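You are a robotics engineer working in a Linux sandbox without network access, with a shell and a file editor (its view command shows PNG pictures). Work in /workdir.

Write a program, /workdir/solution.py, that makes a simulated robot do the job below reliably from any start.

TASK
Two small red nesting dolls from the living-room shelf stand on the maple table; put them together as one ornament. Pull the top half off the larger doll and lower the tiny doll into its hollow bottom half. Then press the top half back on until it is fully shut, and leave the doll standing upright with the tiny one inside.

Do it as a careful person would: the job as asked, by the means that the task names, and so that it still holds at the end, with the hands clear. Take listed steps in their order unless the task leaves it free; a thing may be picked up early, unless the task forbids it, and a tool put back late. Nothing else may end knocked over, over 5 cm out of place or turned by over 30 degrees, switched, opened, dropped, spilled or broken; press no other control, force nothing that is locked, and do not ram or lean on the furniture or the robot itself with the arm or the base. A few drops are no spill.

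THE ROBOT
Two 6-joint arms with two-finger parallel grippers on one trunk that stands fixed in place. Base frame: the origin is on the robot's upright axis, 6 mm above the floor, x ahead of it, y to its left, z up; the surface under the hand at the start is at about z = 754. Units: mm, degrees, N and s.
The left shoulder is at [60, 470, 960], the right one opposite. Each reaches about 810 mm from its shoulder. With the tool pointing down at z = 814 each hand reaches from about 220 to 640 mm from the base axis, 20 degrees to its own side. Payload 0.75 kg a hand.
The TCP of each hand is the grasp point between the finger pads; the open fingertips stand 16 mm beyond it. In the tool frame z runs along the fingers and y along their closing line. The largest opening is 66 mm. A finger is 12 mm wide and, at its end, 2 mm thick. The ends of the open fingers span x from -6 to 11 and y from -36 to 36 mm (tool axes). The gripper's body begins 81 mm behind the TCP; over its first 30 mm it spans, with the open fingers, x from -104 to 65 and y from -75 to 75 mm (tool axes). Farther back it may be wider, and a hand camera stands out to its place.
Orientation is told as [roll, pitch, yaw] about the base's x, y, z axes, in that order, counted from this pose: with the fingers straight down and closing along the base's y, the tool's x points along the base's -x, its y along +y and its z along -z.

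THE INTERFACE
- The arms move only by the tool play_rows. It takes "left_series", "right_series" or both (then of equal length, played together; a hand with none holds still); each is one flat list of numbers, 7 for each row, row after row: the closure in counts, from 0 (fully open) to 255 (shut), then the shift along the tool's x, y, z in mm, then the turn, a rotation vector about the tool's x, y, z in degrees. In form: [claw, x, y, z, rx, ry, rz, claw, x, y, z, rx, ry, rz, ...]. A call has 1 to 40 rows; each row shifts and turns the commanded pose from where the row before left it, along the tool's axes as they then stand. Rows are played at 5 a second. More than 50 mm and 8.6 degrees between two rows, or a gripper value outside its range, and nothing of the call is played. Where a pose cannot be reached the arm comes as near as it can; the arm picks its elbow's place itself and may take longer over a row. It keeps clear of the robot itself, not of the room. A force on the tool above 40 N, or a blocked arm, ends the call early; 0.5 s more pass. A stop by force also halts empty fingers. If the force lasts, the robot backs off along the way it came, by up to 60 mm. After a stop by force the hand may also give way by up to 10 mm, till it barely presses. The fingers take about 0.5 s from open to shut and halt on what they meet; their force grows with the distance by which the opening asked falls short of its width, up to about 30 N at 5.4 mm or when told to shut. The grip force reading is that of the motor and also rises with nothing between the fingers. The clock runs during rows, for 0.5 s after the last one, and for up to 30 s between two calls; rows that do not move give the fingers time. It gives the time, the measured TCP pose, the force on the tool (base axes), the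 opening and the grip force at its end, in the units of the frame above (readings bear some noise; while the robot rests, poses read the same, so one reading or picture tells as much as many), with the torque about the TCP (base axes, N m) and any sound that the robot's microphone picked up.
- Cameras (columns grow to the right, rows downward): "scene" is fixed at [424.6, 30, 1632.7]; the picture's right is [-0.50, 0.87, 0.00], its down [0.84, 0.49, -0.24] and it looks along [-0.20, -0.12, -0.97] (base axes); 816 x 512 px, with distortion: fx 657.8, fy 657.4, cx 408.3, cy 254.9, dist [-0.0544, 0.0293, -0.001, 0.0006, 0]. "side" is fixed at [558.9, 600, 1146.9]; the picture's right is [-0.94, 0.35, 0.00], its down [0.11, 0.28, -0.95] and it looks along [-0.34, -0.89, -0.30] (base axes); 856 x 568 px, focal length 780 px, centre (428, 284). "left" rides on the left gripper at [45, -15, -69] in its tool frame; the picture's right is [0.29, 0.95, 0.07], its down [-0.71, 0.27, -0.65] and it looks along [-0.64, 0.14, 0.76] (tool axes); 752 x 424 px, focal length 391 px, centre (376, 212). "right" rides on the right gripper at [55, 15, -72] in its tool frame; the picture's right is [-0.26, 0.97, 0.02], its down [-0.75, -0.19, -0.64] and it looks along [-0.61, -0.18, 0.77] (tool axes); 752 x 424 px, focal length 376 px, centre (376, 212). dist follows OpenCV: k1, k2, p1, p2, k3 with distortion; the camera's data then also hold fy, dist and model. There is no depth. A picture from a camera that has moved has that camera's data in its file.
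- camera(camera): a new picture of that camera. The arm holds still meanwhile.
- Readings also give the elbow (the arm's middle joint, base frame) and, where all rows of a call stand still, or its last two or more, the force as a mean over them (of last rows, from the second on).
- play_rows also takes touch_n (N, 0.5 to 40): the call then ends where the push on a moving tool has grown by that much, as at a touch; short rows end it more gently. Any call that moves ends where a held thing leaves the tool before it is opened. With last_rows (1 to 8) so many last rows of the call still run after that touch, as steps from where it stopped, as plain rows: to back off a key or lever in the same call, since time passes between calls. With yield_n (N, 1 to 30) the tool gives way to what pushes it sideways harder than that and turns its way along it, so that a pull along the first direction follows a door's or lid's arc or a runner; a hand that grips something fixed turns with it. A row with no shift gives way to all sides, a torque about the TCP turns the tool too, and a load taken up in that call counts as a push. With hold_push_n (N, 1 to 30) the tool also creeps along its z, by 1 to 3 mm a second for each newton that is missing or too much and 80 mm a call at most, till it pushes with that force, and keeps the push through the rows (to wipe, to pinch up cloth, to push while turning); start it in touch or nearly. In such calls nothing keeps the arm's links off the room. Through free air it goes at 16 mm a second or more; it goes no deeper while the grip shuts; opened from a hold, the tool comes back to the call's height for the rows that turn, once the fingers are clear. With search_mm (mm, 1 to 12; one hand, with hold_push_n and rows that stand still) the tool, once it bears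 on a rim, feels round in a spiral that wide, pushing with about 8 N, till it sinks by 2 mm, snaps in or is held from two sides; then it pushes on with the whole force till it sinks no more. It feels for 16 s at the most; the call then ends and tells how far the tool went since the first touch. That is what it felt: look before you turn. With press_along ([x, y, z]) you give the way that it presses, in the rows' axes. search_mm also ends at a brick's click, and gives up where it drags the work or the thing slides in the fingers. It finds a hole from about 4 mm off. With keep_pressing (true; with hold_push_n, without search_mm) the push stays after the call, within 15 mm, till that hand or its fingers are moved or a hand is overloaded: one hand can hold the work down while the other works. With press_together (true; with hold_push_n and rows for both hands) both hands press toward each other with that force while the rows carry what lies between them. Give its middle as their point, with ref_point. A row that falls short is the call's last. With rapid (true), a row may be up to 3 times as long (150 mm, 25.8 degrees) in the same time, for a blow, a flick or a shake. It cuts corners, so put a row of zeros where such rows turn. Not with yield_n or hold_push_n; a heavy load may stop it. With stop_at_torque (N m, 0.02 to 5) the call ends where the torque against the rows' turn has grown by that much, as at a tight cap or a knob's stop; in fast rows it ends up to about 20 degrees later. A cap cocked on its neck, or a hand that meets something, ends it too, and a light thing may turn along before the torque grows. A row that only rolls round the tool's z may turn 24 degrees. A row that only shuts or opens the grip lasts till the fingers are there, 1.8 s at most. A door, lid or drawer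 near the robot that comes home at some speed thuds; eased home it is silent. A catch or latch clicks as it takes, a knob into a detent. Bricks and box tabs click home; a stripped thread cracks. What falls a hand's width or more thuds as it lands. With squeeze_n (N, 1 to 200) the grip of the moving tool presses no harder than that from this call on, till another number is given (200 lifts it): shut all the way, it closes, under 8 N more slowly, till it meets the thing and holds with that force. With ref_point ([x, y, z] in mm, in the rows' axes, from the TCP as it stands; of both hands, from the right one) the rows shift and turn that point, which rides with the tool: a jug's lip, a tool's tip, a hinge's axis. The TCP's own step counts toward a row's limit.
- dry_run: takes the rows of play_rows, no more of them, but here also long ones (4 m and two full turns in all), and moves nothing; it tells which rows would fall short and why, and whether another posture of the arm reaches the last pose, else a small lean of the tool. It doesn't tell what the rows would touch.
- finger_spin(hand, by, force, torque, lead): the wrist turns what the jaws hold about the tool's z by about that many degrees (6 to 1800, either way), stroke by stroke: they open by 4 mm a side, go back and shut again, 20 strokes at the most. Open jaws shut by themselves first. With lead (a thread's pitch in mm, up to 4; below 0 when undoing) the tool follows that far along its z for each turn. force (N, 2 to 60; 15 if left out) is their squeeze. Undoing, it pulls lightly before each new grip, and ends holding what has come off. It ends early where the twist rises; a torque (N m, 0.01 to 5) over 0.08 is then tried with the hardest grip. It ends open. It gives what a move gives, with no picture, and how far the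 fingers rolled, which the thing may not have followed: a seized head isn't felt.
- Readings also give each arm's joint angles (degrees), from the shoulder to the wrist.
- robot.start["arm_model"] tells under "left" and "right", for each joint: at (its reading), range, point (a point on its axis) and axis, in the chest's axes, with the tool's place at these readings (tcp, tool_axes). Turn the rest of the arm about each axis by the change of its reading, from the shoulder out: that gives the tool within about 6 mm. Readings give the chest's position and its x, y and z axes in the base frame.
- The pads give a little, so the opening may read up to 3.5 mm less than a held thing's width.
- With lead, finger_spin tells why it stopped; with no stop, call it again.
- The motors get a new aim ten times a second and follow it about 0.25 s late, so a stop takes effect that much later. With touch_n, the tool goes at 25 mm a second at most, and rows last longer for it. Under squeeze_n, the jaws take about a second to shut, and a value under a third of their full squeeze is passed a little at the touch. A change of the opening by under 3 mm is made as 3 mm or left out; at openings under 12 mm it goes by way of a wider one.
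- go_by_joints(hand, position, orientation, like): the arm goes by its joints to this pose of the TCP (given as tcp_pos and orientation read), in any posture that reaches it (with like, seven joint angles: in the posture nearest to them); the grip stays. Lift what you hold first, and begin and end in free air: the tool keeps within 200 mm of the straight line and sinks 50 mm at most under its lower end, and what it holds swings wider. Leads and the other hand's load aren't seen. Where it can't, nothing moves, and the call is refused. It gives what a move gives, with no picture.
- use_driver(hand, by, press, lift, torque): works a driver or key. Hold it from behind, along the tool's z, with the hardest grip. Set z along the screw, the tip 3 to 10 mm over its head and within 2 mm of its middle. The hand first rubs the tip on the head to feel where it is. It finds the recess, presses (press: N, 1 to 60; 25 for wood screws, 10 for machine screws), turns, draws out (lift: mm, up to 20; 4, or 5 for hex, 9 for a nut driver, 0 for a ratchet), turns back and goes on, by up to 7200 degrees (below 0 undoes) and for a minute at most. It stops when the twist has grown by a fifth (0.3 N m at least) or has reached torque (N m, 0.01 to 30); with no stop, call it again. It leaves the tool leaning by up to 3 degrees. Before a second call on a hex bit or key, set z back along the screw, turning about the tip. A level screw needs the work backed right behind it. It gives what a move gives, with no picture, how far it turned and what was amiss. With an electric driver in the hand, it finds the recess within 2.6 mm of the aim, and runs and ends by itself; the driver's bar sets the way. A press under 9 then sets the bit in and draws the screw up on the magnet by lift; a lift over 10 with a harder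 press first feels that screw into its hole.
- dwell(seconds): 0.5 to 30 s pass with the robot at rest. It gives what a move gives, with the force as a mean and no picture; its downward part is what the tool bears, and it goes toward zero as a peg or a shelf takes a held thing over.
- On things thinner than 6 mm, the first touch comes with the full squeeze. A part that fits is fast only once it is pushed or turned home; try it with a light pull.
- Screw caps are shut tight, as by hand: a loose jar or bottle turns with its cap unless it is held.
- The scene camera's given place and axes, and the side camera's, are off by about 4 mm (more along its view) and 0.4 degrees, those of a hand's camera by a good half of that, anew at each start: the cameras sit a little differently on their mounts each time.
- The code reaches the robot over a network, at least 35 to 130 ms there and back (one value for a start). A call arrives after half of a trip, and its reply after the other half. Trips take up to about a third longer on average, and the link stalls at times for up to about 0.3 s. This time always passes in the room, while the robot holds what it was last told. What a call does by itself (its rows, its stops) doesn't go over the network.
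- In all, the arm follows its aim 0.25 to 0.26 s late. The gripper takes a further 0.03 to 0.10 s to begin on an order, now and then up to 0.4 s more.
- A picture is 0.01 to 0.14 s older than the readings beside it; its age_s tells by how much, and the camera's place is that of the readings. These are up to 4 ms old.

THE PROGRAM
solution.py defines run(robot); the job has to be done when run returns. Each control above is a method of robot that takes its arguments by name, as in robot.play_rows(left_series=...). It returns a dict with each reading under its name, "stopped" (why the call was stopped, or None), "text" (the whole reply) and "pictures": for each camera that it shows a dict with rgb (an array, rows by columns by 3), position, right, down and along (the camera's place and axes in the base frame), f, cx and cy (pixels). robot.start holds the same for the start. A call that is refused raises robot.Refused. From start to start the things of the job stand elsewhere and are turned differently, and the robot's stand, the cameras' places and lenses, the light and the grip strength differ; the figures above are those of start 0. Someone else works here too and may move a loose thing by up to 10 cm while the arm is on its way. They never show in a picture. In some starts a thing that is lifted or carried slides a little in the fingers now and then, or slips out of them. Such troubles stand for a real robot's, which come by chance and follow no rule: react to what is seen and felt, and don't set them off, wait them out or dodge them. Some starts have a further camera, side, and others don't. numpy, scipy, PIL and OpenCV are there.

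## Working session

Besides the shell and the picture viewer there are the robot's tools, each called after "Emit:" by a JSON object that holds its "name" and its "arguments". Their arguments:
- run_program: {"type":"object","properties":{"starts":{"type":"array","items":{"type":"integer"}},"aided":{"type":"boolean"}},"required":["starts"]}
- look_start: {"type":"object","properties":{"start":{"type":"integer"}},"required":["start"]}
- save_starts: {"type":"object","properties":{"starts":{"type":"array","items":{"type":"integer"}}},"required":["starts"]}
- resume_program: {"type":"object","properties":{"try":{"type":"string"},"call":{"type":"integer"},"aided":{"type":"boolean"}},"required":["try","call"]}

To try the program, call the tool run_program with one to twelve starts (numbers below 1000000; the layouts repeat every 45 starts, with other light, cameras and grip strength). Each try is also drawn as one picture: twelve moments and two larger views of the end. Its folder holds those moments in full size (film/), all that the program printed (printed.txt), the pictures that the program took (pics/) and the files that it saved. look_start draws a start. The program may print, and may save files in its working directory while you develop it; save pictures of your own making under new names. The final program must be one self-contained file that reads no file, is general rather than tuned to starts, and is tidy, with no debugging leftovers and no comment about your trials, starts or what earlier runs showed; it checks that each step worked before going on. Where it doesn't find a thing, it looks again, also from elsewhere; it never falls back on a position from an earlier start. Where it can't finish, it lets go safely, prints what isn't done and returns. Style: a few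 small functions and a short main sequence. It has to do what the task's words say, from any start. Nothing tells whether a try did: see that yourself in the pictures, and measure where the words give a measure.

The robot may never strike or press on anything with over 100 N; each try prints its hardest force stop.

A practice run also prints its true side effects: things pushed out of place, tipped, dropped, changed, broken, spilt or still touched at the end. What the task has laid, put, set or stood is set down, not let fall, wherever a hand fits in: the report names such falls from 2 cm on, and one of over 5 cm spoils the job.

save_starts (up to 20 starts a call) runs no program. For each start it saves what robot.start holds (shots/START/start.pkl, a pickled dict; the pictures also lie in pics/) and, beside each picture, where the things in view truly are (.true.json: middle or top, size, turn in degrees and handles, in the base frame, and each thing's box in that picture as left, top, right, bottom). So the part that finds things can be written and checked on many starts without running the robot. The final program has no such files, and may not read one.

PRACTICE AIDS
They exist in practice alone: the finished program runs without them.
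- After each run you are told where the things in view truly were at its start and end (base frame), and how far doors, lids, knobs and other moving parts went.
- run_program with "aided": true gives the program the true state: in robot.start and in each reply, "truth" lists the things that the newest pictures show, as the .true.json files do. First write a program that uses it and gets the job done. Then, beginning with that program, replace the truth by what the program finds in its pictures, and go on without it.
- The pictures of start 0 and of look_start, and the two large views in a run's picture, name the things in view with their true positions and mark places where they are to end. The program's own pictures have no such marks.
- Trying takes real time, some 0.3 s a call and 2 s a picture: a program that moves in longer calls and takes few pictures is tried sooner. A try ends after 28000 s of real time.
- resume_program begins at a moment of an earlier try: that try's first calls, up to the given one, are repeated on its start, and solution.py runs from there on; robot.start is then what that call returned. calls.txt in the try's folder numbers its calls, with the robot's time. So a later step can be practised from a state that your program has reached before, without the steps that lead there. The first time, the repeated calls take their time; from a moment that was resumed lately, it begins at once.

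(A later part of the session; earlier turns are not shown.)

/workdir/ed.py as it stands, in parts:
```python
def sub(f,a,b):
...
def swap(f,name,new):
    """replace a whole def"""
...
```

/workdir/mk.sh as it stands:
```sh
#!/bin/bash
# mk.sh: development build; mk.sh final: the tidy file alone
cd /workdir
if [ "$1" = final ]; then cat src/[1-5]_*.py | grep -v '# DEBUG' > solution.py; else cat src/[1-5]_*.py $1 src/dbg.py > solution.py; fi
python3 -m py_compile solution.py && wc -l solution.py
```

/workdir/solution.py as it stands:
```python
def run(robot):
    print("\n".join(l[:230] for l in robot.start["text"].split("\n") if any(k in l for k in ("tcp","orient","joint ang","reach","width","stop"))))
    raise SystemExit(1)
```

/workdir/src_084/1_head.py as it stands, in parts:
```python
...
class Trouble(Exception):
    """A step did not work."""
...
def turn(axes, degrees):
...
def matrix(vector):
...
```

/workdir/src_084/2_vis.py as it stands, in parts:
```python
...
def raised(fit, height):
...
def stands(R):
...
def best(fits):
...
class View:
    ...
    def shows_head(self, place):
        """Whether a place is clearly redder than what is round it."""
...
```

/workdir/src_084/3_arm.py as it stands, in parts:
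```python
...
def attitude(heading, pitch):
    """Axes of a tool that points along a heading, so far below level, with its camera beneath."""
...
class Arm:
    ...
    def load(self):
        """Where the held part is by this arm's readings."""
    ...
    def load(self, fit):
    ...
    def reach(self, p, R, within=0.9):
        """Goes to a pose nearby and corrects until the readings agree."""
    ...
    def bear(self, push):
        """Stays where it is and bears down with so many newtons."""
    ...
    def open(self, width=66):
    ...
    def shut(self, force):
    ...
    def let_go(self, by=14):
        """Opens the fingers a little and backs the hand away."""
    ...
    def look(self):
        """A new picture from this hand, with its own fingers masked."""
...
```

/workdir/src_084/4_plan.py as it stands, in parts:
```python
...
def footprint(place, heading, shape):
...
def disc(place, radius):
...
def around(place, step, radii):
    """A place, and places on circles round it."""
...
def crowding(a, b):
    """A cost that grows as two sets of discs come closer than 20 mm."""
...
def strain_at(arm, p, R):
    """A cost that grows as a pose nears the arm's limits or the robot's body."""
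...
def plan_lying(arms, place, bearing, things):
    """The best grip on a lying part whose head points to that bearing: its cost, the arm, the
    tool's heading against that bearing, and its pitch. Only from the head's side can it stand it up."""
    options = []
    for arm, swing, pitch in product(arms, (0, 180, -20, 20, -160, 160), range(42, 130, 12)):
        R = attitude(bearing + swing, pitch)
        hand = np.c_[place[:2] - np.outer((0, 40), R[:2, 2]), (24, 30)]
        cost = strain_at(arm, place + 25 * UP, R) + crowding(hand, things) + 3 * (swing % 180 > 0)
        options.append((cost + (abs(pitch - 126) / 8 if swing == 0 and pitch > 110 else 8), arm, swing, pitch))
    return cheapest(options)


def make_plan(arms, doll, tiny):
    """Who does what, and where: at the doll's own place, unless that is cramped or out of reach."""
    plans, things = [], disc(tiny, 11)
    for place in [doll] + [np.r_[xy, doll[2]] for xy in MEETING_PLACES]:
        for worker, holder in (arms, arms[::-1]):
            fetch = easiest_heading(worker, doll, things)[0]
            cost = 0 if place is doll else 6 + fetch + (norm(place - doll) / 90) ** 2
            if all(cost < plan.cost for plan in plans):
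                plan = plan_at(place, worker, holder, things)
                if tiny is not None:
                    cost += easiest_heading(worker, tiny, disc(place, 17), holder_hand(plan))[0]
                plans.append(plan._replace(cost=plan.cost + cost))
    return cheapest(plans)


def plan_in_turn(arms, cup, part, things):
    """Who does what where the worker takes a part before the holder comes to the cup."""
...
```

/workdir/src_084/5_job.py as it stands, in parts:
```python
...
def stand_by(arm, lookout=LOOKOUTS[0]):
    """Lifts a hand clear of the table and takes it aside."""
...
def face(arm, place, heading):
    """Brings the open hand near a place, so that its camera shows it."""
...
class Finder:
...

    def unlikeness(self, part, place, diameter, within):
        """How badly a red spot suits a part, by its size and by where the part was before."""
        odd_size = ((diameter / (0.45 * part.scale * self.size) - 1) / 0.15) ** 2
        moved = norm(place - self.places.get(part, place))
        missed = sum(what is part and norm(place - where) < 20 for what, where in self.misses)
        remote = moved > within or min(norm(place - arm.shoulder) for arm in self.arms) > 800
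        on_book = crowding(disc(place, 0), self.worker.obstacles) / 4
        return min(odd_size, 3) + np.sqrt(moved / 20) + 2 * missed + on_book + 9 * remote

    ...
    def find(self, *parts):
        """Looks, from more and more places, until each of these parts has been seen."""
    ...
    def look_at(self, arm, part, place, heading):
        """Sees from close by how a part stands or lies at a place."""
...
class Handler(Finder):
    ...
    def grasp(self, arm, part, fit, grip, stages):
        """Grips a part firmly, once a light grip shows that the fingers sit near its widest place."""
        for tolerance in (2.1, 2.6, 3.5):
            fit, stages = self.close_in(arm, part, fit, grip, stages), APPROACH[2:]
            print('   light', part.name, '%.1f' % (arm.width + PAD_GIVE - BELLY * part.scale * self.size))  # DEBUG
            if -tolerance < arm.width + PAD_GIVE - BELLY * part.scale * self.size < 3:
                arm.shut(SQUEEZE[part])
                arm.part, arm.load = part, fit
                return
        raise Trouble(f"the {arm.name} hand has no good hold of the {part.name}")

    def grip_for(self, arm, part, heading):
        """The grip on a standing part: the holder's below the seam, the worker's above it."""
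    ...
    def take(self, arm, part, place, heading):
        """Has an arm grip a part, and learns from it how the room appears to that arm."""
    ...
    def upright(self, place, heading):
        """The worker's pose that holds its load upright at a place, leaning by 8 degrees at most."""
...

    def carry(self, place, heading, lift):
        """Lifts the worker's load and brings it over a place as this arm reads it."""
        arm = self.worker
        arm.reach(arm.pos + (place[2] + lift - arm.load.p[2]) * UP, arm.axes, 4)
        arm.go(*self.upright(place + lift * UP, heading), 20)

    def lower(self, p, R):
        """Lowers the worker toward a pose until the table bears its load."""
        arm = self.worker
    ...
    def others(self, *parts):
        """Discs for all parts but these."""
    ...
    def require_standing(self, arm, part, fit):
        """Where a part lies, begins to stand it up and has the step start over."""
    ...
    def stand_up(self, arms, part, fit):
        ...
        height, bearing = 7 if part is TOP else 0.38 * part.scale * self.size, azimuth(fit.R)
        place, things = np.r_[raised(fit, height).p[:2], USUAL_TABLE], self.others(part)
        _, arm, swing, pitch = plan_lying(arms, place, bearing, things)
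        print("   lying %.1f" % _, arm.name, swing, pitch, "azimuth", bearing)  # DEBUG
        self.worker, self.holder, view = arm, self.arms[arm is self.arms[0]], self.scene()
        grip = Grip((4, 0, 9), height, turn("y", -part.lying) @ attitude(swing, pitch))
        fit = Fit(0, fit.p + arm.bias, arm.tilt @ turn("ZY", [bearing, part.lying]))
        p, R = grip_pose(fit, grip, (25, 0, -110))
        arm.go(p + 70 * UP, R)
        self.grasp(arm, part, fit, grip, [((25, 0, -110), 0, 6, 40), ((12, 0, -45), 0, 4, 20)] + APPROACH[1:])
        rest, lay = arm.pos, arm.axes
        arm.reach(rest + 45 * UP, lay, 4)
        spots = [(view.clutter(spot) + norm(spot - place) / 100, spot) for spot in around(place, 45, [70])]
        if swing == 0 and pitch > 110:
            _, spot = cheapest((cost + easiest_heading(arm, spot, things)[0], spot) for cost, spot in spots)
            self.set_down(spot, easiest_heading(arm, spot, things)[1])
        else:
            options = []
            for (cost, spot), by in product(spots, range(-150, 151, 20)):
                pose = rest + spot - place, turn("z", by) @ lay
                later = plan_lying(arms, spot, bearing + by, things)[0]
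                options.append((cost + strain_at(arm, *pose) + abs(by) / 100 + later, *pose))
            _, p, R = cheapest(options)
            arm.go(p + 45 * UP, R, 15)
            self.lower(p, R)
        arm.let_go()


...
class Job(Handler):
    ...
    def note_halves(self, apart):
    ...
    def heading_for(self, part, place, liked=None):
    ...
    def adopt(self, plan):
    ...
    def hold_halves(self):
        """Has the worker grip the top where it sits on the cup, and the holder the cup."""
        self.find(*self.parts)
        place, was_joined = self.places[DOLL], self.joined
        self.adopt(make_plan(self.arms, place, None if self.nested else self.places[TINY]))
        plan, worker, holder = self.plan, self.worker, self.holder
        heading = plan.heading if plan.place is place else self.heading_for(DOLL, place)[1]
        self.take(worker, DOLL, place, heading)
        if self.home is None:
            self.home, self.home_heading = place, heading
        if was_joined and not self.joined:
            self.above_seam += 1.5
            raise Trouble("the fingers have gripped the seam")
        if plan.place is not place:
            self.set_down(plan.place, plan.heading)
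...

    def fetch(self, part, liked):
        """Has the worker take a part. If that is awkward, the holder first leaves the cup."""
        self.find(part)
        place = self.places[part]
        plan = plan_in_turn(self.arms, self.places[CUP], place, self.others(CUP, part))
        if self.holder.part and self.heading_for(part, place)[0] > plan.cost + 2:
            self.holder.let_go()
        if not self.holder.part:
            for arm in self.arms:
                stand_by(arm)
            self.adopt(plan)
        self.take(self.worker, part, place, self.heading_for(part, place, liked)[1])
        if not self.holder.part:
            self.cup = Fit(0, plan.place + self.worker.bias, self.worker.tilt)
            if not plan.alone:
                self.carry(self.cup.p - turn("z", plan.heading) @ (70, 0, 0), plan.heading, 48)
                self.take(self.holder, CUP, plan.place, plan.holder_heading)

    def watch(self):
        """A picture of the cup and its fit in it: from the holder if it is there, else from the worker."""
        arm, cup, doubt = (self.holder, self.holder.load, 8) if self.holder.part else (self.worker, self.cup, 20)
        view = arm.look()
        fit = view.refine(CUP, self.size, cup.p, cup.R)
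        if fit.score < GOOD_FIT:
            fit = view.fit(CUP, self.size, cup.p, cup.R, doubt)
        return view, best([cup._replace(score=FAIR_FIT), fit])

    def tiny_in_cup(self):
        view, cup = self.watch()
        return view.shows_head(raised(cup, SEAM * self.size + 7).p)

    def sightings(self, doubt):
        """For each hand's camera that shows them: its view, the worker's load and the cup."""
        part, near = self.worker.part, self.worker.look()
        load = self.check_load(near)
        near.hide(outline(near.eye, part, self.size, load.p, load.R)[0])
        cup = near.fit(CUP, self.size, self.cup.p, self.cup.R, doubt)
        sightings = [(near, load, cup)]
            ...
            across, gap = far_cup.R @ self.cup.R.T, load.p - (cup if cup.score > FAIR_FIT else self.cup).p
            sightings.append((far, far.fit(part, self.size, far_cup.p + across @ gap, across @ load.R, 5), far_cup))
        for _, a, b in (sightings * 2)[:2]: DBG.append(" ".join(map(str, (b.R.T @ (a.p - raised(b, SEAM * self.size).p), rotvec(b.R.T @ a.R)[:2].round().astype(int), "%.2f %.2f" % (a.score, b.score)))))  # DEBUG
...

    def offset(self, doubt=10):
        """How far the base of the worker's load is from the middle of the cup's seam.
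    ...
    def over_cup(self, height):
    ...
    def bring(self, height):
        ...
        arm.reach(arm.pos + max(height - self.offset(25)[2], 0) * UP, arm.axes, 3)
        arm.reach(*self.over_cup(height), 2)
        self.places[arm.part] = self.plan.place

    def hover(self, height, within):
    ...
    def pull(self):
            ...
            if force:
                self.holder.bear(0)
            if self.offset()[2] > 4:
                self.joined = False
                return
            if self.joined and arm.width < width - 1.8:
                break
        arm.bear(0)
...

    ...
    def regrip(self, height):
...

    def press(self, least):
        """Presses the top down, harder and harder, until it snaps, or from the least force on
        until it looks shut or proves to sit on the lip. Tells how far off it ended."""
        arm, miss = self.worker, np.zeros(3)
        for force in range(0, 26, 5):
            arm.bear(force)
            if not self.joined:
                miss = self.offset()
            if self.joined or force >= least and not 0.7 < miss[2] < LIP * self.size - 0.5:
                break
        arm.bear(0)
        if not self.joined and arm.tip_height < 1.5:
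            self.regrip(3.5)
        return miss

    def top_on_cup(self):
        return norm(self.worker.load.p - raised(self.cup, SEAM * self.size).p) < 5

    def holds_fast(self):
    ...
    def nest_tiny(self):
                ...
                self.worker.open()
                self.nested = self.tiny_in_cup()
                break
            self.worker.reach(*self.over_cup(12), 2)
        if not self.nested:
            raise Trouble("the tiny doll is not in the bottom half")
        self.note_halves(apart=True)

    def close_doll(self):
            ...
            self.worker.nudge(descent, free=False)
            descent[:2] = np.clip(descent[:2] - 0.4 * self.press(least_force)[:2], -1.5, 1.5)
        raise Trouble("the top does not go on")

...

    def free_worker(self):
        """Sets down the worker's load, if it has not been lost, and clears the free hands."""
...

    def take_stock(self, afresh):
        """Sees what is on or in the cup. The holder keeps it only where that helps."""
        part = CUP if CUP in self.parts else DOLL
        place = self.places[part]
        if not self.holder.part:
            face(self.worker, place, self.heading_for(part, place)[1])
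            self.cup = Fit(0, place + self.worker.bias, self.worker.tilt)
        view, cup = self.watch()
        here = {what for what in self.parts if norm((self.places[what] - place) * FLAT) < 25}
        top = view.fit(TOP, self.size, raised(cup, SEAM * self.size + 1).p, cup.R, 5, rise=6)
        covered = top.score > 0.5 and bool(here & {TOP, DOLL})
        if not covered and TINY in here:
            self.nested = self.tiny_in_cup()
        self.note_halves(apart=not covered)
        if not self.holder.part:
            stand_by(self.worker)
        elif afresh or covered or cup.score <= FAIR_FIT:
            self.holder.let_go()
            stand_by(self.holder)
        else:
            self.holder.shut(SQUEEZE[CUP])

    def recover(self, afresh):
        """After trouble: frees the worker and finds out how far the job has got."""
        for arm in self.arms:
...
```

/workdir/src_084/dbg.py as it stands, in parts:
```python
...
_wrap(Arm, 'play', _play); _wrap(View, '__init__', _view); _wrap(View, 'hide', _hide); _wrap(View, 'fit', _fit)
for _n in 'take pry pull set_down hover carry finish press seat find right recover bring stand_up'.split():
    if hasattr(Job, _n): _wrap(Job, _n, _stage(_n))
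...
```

```bash
cd /workdir && python3 - <<'E'
from ed import *
swap(5,'press','''
    def press(self, least):
        """Presses the top down, harder and harder, until it snaps or is askew, or from the least
        force on until it looks shut or proves to sit on the lip. Tells how far off it ended."""
        arm, miss = self.worker, np.zeros(3)
        for force in range(0, 26, 5):
            arm.bear(force)
            if not self.joined:
                miss = self.offset()
            askew = norm(miss[:2]) > (2 if miss[2] > 1.8 else 3.5)
            if self.joined or askew or force >= least and not 0.7 < miss[2] < LIP * self.size - 0.5:
                break
        arm.bear(0)
        if not self.joined and not askew and arm.tip_height < 1.5:
            self.regrip(3.5)
        return miss
''')
sub(5,'''            descent[:2] = np.clip(descent[:2] - 0.4 * self.press(least_force)[:2], -1.5, 1.5)
''','''            miss = np.clip(self.press(least_force), -2, 2)
            descent[:2] = np.clip(descent[:2] - 0.4 * miss[:2], -1.5, 1.5)
''')
sub(5,'''        return norm(self.worker.load.p - raised(self.cup, SEAM * self.size).p) < 5
''','''        gap = self.worker.load.p - raised(self.cup, SEAM * self.size).p
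        return norm(gap * [1.4, 1.4, 1]) < 5
''')
swap(5,'carry','''
    def carry(self, place, heading, lift):
        """Brings the worker's load over a place as this arm reads it, at least so far above it."""
        arm = self.worker
        z = max(place[2] + lift, arm.load.p[2])
        arm.reach(arm.pos + (z - arm.load.p[2]) * UP, arm.axes, 4)
        arm.go(*self.upright(np.r_[place[:2], z], heading), 20)
''')
sub(5,'''        arm.reach(rest + 45 * UP, lay, 4)''','''        arm.reach(rest + 35 * UP, lay, 4)''')
sub(5,'''            arm.go(p + 45 * UP, R, 15)''','''            arm.go(p + 35 * UP, R, 15)''')
sub(5,'''[((25, 0, -110), 0, 6, 40), ((12, 0, -45), 0, 4, 20)] + APPROACH[1:])
''','''[((25, 0, -110), 0, 40, 40), ((12, 0, -45), 0, 10, 20)] + APPROACH[1:])
        arm.failures.pop()
''')
sub(5,'''        arm.go(p + 70 * UP, R)
''','''        arm.failures.append((place, bearing + swing))
        arm.go(p + 70 * UP, R)
''')
swap(4,'strain','''
def distrust(arm, place, heading):
    """A cost for each time that such a grip has failed."""
    return 2 * sum(norm(place - where) < 25 and abs(heading - how) < 12 for where, how in arm.failures)


def strain(arm, place, heading, pitch):
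    """The cost of a grip at a place; it grows near obstacles, and where such a grip has failed."""
    R = attitude(heading, pitch)
    return (strain_at(arm, place + 20 * UP - R @ TIP, R) + (heading / 100) ** 2 + distrust(arm, place, heading)
            + crowding(footprint(place, heading, HAND_AT_TABLE), arm.obstacles))
''')
sub(4,'''        cost = strain_at(arm, place + 25 * UP, R) + crowding(hand, things) + 3 * (swing % 180 > 0)
''','''        cost = strain_at(arm, place + 25 * UP, R) + crowding(hand, things) + 3 * (swing % 180 > 0)
        cost += 2 * distrust(arm, place, bearing + swing)
''')
sub(4,'''def make_plan(arms, doll, tiny):
    """Who does what, and where: at the doll's own place, unless that is cramped or out of reach."""
    plans, things = [], disc(tiny, 11)
    for place in [doll] + [np.r_[xy, doll[2]] for xy in MEETING_PLACES]:''','''def make_plan(arms, doll, tiny, movable):
    """Who does what, and where: at the doll's own place, unless that is cramped or out of reach."""
    plans, things = [], disc(tiny, 11)
    for place in [doll] + [np.r_[xy, doll[2]] for xy in MEETING_PLACES if movable]:''')
sub(5,'None if self.nested else self.places[TINY]))','None if self.nested else self.places[TINY], was_joined))')
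swap(5,'unlikeness','''
    def missed(self, part, place):
        return sum(what is part and norm(place - where) < 20 for what, where in self.misses)

    def unlikeness(self, part, place, diameter, within):
        """How badly a red spot suits a part, by its size and by where the part was before."""
        odd_size = ((diameter / (0.45 * part.scale * self.size) - 1) / 0.15) ** 2
        before = self.places.get(part, place)
        moved = norm(place - before) / (3 if self.missed(part, before) else 1)
        remote = moved > within or min(norm(place - arm.shoulder) for arm in self.arms) > 800
        on_book = crowding(disc(place, 0), self.worker.obstacles) / 4
        return min(odd_size, 3) + np.sqrt(moved / 20) + 2 * self.missed(part, place) + on_book + 9 * remote
''')
sub(5,'''                arm.part, arm.load = part, fit
                return
''','''                arm.part, arm.load = part, fit
                return
            if arm is self.worker:
                grip = grip._replace(height=grip.height - 1.5)
''')
sub(5,'''                self.holder.bear(0)
            if self.offset()[2] > 4:''','''                self.holder.bear(0)
            if arm.width < width - 5:
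                arm.let_go(7)
                raise Trouble("the fingers have slid off the top")
            if self.offset()[2] > 4:''')
sub(5,'across @ load.R, 5), far_cup))','across @ load.R, doubt - 5), far_cup))')
sub(5,'''            sightings.append((far, far.fit(part, self.size, far_cup.p + across @ gap, across @ load.R, doubt - 5), far_cup))''','''            far_load = far.fit(part, self.size, far_cup.p + across @ gap, across @ load.R, doubt - 5)
            sightings.append((far, far_load, far_cup))''')
sub(5,'''        arm.reach(*self.over_cup(height), 2)
        self.places[arm.part] = self.plan.place
''','''        self.places[arm.part], arm.bias = self.plan.place, self.cup.p - self.plan.place
        arm.reach(*self.over_cup(height), 2)
''')
swap(5,'fetch','''
    def fetch(self, part, liked):
        """Has the worker take a part. If that is awkward, the holder leaves the cup meanwhile."""
        self.find(part)
        place = self.places[part]
        plan = plan_in_turn(self.arms, self.places[CUP], place, self.others(CUP, part))
        if self.holder.part and self.heading_for(part, place)[0] > plan.cost + 2:
            self.holder.let_go()
        if not self.holder.part:
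            for arm in self.arms:
                stand_by(arm)
            self.adopt(plan)
            self.face_cup(plan.place, plan.heading)
        self.take(self.worker, part, place, self.heading_for(part, place, liked)[1])
        if not self.holder.part and not plan.alone:
            self.carry(self.cup.p - turn("z", plan.heading) @ (70, 0, 0), plan.heading, 48)
            self.take(self.holder, CUP, plan.place, plan.holder_heading)

    def face_cup(self, place, heading):
        """Has the worker see where the cup stands. Tells whether it is clearly there."""
        face(self.worker, place, heading)
        guess = Fit(0.5, place + self.worker.bias, self.worker.tilt)
        self.cup = best([guess, self.worker.look().fit(CUP, self.size, guess.p, guess.R, 30, rise=25)])
        return self.cup.score > GOOD_FIT

    def seek_cup(self):
        """Looks for the cup at its place and round it, and stands it up if it lies."""
        arm = self.worker
        for place in around(self.places[CUP], 90, [60]):
            try:
                self.cup = self.look_at(arm, CUP, place, self.heading_for(CUP, place)[1])
            except Trouble:
                continue
            self.places[CUP] = np.r_[(self.cup.p - arm.bias)[:2], USUAL_TABLE]
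            return self.require_standing(arm, CUP, self.cup)
        raise Trouble("the bottom half is nowhere to be seen")
''')
swap(5,'take_stock','''
    def take_stock(self, afresh):
        """Sees what is on or in the cup. The holder keeps it only where that helps."""
        part = CUP if CUP in self.parts else DOLL
        place = self.places[part]
        if self.holder.part and self.watch()[1].score <= FAIR_FIT:
            self.dismiss_holder()
        seen = self.holder.part or self.face_cup(place, self.heading_for(part, place)[1])
        view, cup = self.watch()
        here = {what for what in self.parts if norm((self.places[what] - place) * FLAT) < 25}
        top = view.fit(TOP, self.size, raised(cup, SEAM * self.size + 1).p, cup.R, 5, rise=6)
        covered = top.score > 0.5 and bool(here & {TOP, DOLL})
        self.note_halves(apart=not covered)
        if not covered and not seen:
            self.seek_cup()
        if not covered and (self.nested or TINY in here):
            self.check_nested()
        if not self.holder.part:
            stand_by(self.worker)
        elif afresh or covered:
            self.dismiss_holder()
        else:
            self.holder.shut(SQUEEZE[CUP])
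''')
swap(5,'tiny_in_cup','''
    def check_nested(self):
        """Sees whether the tiny doll's head shows above the open cup."""
        view, cup = self.watch()
        self.nested, self.places[TINY] = view.shows_head(raised(cup, SEAM * self.size + 7).p), self.places[CUP]
        self.note_halves(apart=True)
''')
sub(5,'''                self.nested = self.tiny_in_cup()
''','''                self.check_nested()
''')
sub(5,'''            raise Trouble("the tiny doll is not in the bottom half")
        self.note_halves(apart=True)
''','''            raise Trouble("the tiny doll is not in the bottom half")
''')
sub(5,'''    def free_worker(self):''','''    def dismiss_holder(self):
        self.holder.let_go()
        stand_by(self.holder)

    def free_worker(self):''')
sub(5,'''        if not self.holder.part:
            self.holder.let_go()
            stand_by(self.holder)
''','''        if not self.holder.part:
            self.dismiss_holder()
''')
sub(6,"'take pry pull","'seek_cup take pry pull")
E
cat > x_tip.py <<'E'


_nest = Job.nest_tiny
def _tipping(s):
    _nest(s)
    if not getattr(s, "tipped", 0):
        s.tipped = 1; stand_by(s.worker); a = s.holder; c = raised(a.load, 14).p
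        k = int(s.size * 100) % 3
        T = matrix(turn("z", a.heading) @ [(0, 72, 0), (65, 20, 0), (-65, 20, 0)][k]); p, R = a.pos, a.axes
        a.go(p + 25 * UP, R); a.go(c + T @ (p - c) + (12 if k == 0 else 22) * UP, T @ R); a.open(); a.go(a.pos + 70 * UP, a.axes); a.part = None
        a.go(a.pos + 40 * UP, R)
        raise Trouble("tipped %d" % k)
Job.nest_tiny = _tipping
E
./mk.sh x_tip.py
```

```text
1469 solution.py
```

Emit:
{"name": "run_program", "arguments": {"starts": [172,173,174,175,176], "aided": true}}

```text
start 172: the program ran to its end; ended at 1182 s after 768 calls; force stops 0; side effects: nesting doll tipped; nesting doll was pushed out of place; picture: runs/088_start172/film.png
truly, at the start (base frame, mm): second smallest nesting doll middle [484.0, 90.0, 769.0], turned 88.0 degrees; smallest nesting doll middle [487.0, -65.0, 773.0], turned -89.0 degrees; top of the second smallest nesting doll middle [484.0, 90.0, 796.0], turned 88.0 degrees; poetry book middle [632.0, -238.0, 787.0], turned 41.0 degrees; travel book middle [632.0, -238.0, 766.0], turned 54.0 degrees; tumbler middle [555.0, 390.0, 800.0], turned 142.0 degrees
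truly, at the end (base frame, mm): second smallest nesting doll middle [498.0, 38.0, 770.0], turned 164.0 degrees; smallest nesting doll middle [500.0, 46.0, 768.0], turned 163.0 degrees; tumbler middle [555.0, 390.0, 800.0], turned 142.0 degrees; top of the second smallest nesting doll middle [505.0, 64.0, 771.0], turned 164.0 degrees; poetry book middle [632.0, -238.0, 787.0], turned 41.0 degrees; travel book middle [632.0, -238.0, 766.0], turned 54.0 degrees; tea timer middle [706.0, 266.0, 817.0], turned 98.0 degrees
0.0]; Trouble: the left hand cannot reach [ 540.0 -210.0  760.0]; Trouble: the left hand cannot reach [ 540.0 -210.0  760.0]; Trouble: the left hand cannot reach [ 540.0 -210.0  760.0]; Trouble: the left hand cannot reach [ 540.0 -210.0  760.0]; Trouble: the left hand cannot reach [ 540.0 -210.0  760.0]; Trouble: the left hand cannot reach [ 540.0 -210.0  760.0]; Not done: the doll was not seen standing in its place.

start 173: the program ran to its end; ended at 252 s after 207 calls; force stops 0; side effects: none; picture: runs/088_start173/film.png
truly, at the start (base frame, mm): second smallest nesting doll middle [519.0, 63.0, 779.0], turned 84.0 degrees; smallest nesting doll middle [397.0, -38.0, 783.0], turned -52.0 degrees; top of the second smallest nesting doll middle [519.0, 63.0, 806.0], turned 84.0 degrees; tumbler middle [626.0, 349.0, 811.0], turned 129.0 degrees; poetry book middle [665.0, -245.0, 798.0], turned 82.0 degrees; travel book middle [665.0, -245.0, 777.0], turned 95.0 degrees; tea timer middle [769.0, 231.0, 827.0], turned 47.0 degrees
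truly, at the end (base frame, mm): second smallest nesting doll middle [521.0, 65.0, 779.0], turned 79.0 degrees; smallest nesting doll middle [521.0, 64.0, 788.0], turned -100.0 degrees; top of the second smallest nesting doll middle [521.0, 65.0, 806.0], turned 78.0 degrees; tumbler middle [626.0, 349.0, 811.0], turned 129.0 degrees; poetry book middle [665.0, -245.0, 798.0], turned 82.0 degrees; travel book middle [665.0, -245.0, 777.0], turned 95.0 degrees
pop 74.5; Trouble: the tiny doll is not where it was; Trouble: stopped in row 4 (right hand): the held thing left the tool; snap 222.7; Done: the doll stands shut, with the tiny one inside.

start 174: the program ran to its end; ended at 738 s after 648 calls; force stops 1, the hardest at 40 N; side effects: nesting doll tipped; nesting doll was pushed out of place; nesting doll/cap is still touched; picture: runs/088_start174/film.png
truly, at the start (base frame, mm): second smallest nesting doll middle [423.0, 1.0, 775.0], turned 106.0 degrees; smallest nesting doll middle [380.0, 9.0, 780.0], turned 28.0 degrees; top of the second smallest nesting doll middle [423.0, 1.0, 802.0], turned 106.0 degrees; tumbler middle [551.0, 258.0, 807.0], turned 97.0 degrees; tea timer middle [675.0, 108.0, 824.0], turned 139.0 degrees; poetry book middle [582.0, -264.0, 794.0], turned 99.0 degrees; travel book middle [582.0, -264.0, 773.0], turned 112.0 degrees; mug middle [586.0, 426.0, 809.0], turned -149.0 degrees
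truly, at the end (base frame, mm): second smallest nesting doll middle [453.0, 70.0, 776.0], turned 20.0 degrees; smallest nesting doll middle [455.0, 61.0, 776.0], turned -157.0 degrees; top of the second smallest nesting doll middle [483.0, -26.0, 834.0], turned 95.0 degrees; tumbler middle [551.0, 258.0, 807.0], turned 97.0 degrees; tea timer middle [675.0, 108.0, 824.0], turned 139.0 degrees; poetry book middle [582.0, -264.0, 794.0], turned 99.0 degrees; travel book middle [582.0, -264.0, 773.0], turned 112.0 degrees; teaspoon middle [688.0, 328.0, 768.0], turned 89.0 degrees; wooden tray middle [869.0, -46.0, 792.0], turned 87.0 degrees; mug middle [586.0, 426.0, 809.0], turned -149.0 degrees; sugar bowl middle [807.0, 324.0, 794.0], turned 89.0 degrees
36.0 mm and 2.0 degrees); SHORT r row 1 (row 1: the arm would meet the other arm; short by 36.0 mm and 2.0 degrees); SHORT r row 1 (row 1: the arm would meet the other arm; short by 36.0 mm and 2.0 degrees); SHORT r row 1 (row 1: the arm would meet the other arm; short by 36.0 mm and 2.0 degrees); SHORT r row 1 (row 1: the arm would meet the other arm; short by 36.0 mm and 2.0 degrees); Not done: the top is not shut.

start 175: the program ran to its end; ended at 937 s after 623 calls; force stops 0; side effects: none; picture: runs/088_start175/film.png
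truly, at the start (base frame, mm): second smallest nesting doll middle [443.0, 40.0, 766.0], turned 77.0 degrees; smallest nesting doll middle [323.0, -89.0, 770.0], turned 34.0 degrees; top of the second smallest nesting doll middle [443.0, 40.0, 792.0], turned 77.0 degrees; tumbler middle [505.0, 374.0, 799.0], turned 101.0 degrees; tea timer middle [648.0, 194.0, 815.0], turned 51.0 degrees; poetry book middle [673.0, -304.0, 786.0], turned 103.0 degrees; travel book middle [673.0, -304.0, 765.0], turned 116.0 degrees
truly, at the end (base frame, mm): second smallest nesting doll middle [459.0, 21.0, 766.0], turned -72.0 degrees; smallest nesting doll middle [459.0, 20.0, 774.0], turned 51.0 degrees; tumbler middle [505.0, 374.0, 799.0], turned 101.0 degrees; top of the second smallest nesting doll middle [459.0, 21.0, 792.0], turned 69.0 degrees; tea timer middle [648.0, 194.0, 815.0], turned 51.0 degrees; poetry book middle [673.0, -304.0, 786.0], turned 103.0 degrees; travel book middle [673.0, -304.0, 765.0], turned 116.0 degrees; mug middle [602.0, 518.0, 800.0], turned 168.0 degrees
; Trouble: tipped 1; Trouble: stopped in row 6 (left hand): the held thing left the tool; Trouble: the bottom half had fallen over; SHORT r row 10 (row 10: joint 2 at its end (1 is at the shoulder); short by 5.0 mm and 1.0 degrees); Trouble: the bottom half had fallen over; Trouble: the tiny doll had fallen over; Trouble: the tiny doll had fallen over; snap 905.2; Done: the doll stands shut, with the tiny one inside.

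start 176: the program ran to its end; ended at 432 s after 283 calls; force stops 0; side effects: none; picture: runs/088_start176/film.png
truly, at the start (base frame, mm): second smallest nesting doll middle [500.0, -28.0, 776.0], turned 92.0 degrees; smallest nesting doll middle [504.0, -209.0, 780.0], turned -12.0 degrees; top of the second smallest nesting doll middle [500.0, -28.0, 802.0], turned 92.0 degrees; poetry book middle [623.0, -300.0, 796.0], turned 35.0 degrees; travel book middle [623.0, -301.0, 775.0], turned 48.0 degrees; tumbler middle [670.0, 273.0, 809.0], turned 125.0 degrees
truly, at the end (base frame, mm): second smallest nesting doll middle [500.0, -33.0, 776.0], turned 168.0 degrees; smallest nesting doll middle [502.0, -34.0, 784.0], turned 84.0 degrees; top of the second smallest nesting doll middle [500.0, -33.0, 802.0], turned 93.0 degrees; poetry book middle [623.0, -300.0, 796.0], turned 35.0 degrees; travel book middle [623.0, -301.0, 775.0], turned 48.0 degrees; tumbler middle [670.0, 273.0, 809.0], turned 125.0 degrees; mug middle [679.0, 395.0, 810.0], turned 141.0 degrees
pop 56.5; Trouble: tipped 1; Trouble: the bottom half had fallen over; snap 383.7; Done: the doll stands shut, with the tiny one inside.
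```

```bash
cd /workdir && ./mk.sh final && wc -l solution.py && cat mk.sh && cat L && cat ed.py && ./L 88.172 | tail -60
```

```text
1386 solution.py
1386 solution.py
#!/bin/bash
# mk.sh: development build; mk.sh final: the tidy file alone
cd /workdir
if [ "$1" = final ]; then cat src/[1-5]_*.py | grep -v '# DEBUG' > solution.py; else cat src/[1-5]_*.py $1 src/dbg.py > solution.py; fi
python3 -m py_compile solution.py && wc -l solution.py
#!/bin/bash
# L run.start [from-pattern] : short log
r=${1%.*}; s=${1#*.}; f=/workdir/runs/$(printf %03d $r)_start$s/log.txt
if [ -n "$2" ]; then sed -n "/$2/,\$p" $f; else cat $f; fi | if [ -n "$3" ]; then head -$3 | sed 's/lead \[[^]]*\]//'; else grep -v '^      \.'; fi | sed 's/  */ /g; s/\[ /[/g; s/, /,/g' | cut -c1-190
def sub(f,a,b):
    f='/workdir/src/'+{1:'1_head',2:'2_vis',3:'3_arm',4:'4_plan',5:'5_job',6:'dbg'}[f]+'.py'
    s=open(f).read(); assert s.count(a)==1,(f,a,s.count(a)); open(f,'w').write(s.replace(a,b))
def swap(f,name,new):
    """replace a whole def"""
    import re
    f='/workdir/src/'+{1:'1_head',2:'2_vis',3:'3_arm',4:'4_plan',5:'5_job',6:'dbg'}[f]+'.py'
    L=open(f).read().split('\n'); I=[i for i,l in enumerate(L) if re.match(r' *def %s\(' % name,l)]; assert len(I)==1,(name,I)
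    i=I[0]; ind=len(L[i])-len(L[i].lstrip()); j=i+1
    while j<len(L) and (not L[j].strip() or len(L[j])-len(L[j].lstrip())>ind): j+=1
    while not L[j-1].strip(): j-=1
    L[i:j+(not new)]=new.strip('\n').split('\n') if new else []; open(f,'w').write('\n'.join(L))
 > bring 24
 > carry [491.5 200.0 761.9] -105 45.9
 H [14.2 32.3 10.7] [5 -6] 0.74 0.63 W [14.5 43.3 16.7] [5 -4] 0.86 0.81 = [12.9 31.2 11.2] sec[467,163,770]/0 sma[468,163,778]/0 top[480,197,808]/6
 > hover 21 2.5
 H [1.9 1.0 24.3] [0 -1] 0.85 0.66 W [2.4 3.4 25.7] [1 0] 0.93 0.76 = [1.6 0.5 24.3] sec[467,163,770]/0 sma[468,163,778]/0 top[468,164,821]/1
 > hover 9 2.5
 H [2.1 1.5 24.1] [0 -1] 0.85 0.63 W [2.4 3.5 25.9] [1 -1] 0.93 0.75 = [1.8 0.9 24.3] sec[467,163,770]/0 sma[468,163,778]/0 top[468,164,821]/1
 H [1.5 0.4 9.0] [-2 0] 0.75 0.65 W [1.0 0.8 10.2] [0 0] 0.96 0.71 = [0.6 -0.9 9.2] sec[466,164,770]/0 sma[466,164,778]/0 top[466,163,806]/0
 > hover 5.5 0.8
 H [0.7 -0.4 10.0] [-1 0] 0.76 0.68 W [0.6 -0.0 10.7] [0 1] 0.90 0.73 = [0.4 -1.0 10.0] sec[466,164,769]/0 sma[466,164,777]/0 top[466,163,806]/0
 H [-1.0 -0.8 5.4] [-1 0] 0.81 0.72 W [0.2 1.5 6.9] [1 2] 0.89 0.67 = [-0.3 -0.1 5.8] sec[466,164,769]/0 sma[466,164,777]/0 top[465,164,802]/1
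 > press 15
 H [0.5 1.2 1.5] [-1 2] 0.78 0.62 W [-0.5 1.0 2.7] [3 5] 0.80 0.67 = [-0.9 -0.8 1.7] sec[465,164,769]/2 sma[465,164,778]/2 top[464,164,798]/2
 H [0.8 1.5 1.1] [0 1] 0.78 0.62 W [-0.0 4.5 4.2] [5 3] 0.78 0.63 = [-0.8 -0.4 1.4] sec[464,165,769]/0 sma[465,165,777]/0 top[464,165,797]/1
 HEARD snap 995.3
 > set_down [485.1 86.5 760.0] 30
 > carry [487.9 77.0 766.6] 30 58
Trouble: stopped in row 32 (left hand): the held thing left the tool; the commanded pose is now the measured one
 > recover
 > find larger doll
 survey [507 62 21] [540 -210 29] lar [507 61]
 > take left larger doll [507.1 62.0 760.0] 0
Trouble: the larger doll is not where it was
 > recover
 > find larger doll
 survey [507 62 21] [540 -210 29] lar [539 -210]
 > take left larger doll [539.6 -210.3 760.0] -55
Trouble: the left hand cannot reach [540.0 -210.0 760.0]
 > recover
 > find larger doll
 survey [507 62 21] [540 -210 29] lar [539 -210]
 > take left larger doll [539.6 -210.3 760.0] -55
Trouble: the left hand cannot reach [540.0 -210.0 760.0]
 > recover
 > find larger doll
 survey [507 62 21] [540 -210 29] lar [539 -210]
 > take left larger doll [539.6 -210.5 760.0] -55
Trouble: the left hand cannot reach [540.0 -210.0 760.0]
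 > recover
 > find larger doll
 survey [507 62 21] [540 -210 29] lar [539 -210]
 > take left larger doll [539.7 -210.2 760.0] -55
Trouble: the left hand cannot reach [540.0 -210.0 760.0]
 > recover
 > find larger doll
 survey [507 62 21] [540 -210 29] lar [539 -210]
 > take left larger doll [539.6 -210.4 760.0] -55
Trouble: the left hand cannot reach [540.0 -210.0 760.0]
 > recover
 > find larger doll
 survey [507 62 21] [540 -210 29] lar [539 -210]
 > take left larger doll [539.6 -210.3 760.0] -55
Trouble: the left hand cannot reach [540.0 -210.0 760.0]
 > recover
 > find larger doll
 survey [507 62 21] [540 -210 29] lar [539 -210]
 > take left larger doll [539.6 -210.4 760.0] -55
Trouble: the left hand cannot reach [540.0 -210.0 760.0]
 > recover
Not done: the doll was not seen standing in its place.
```

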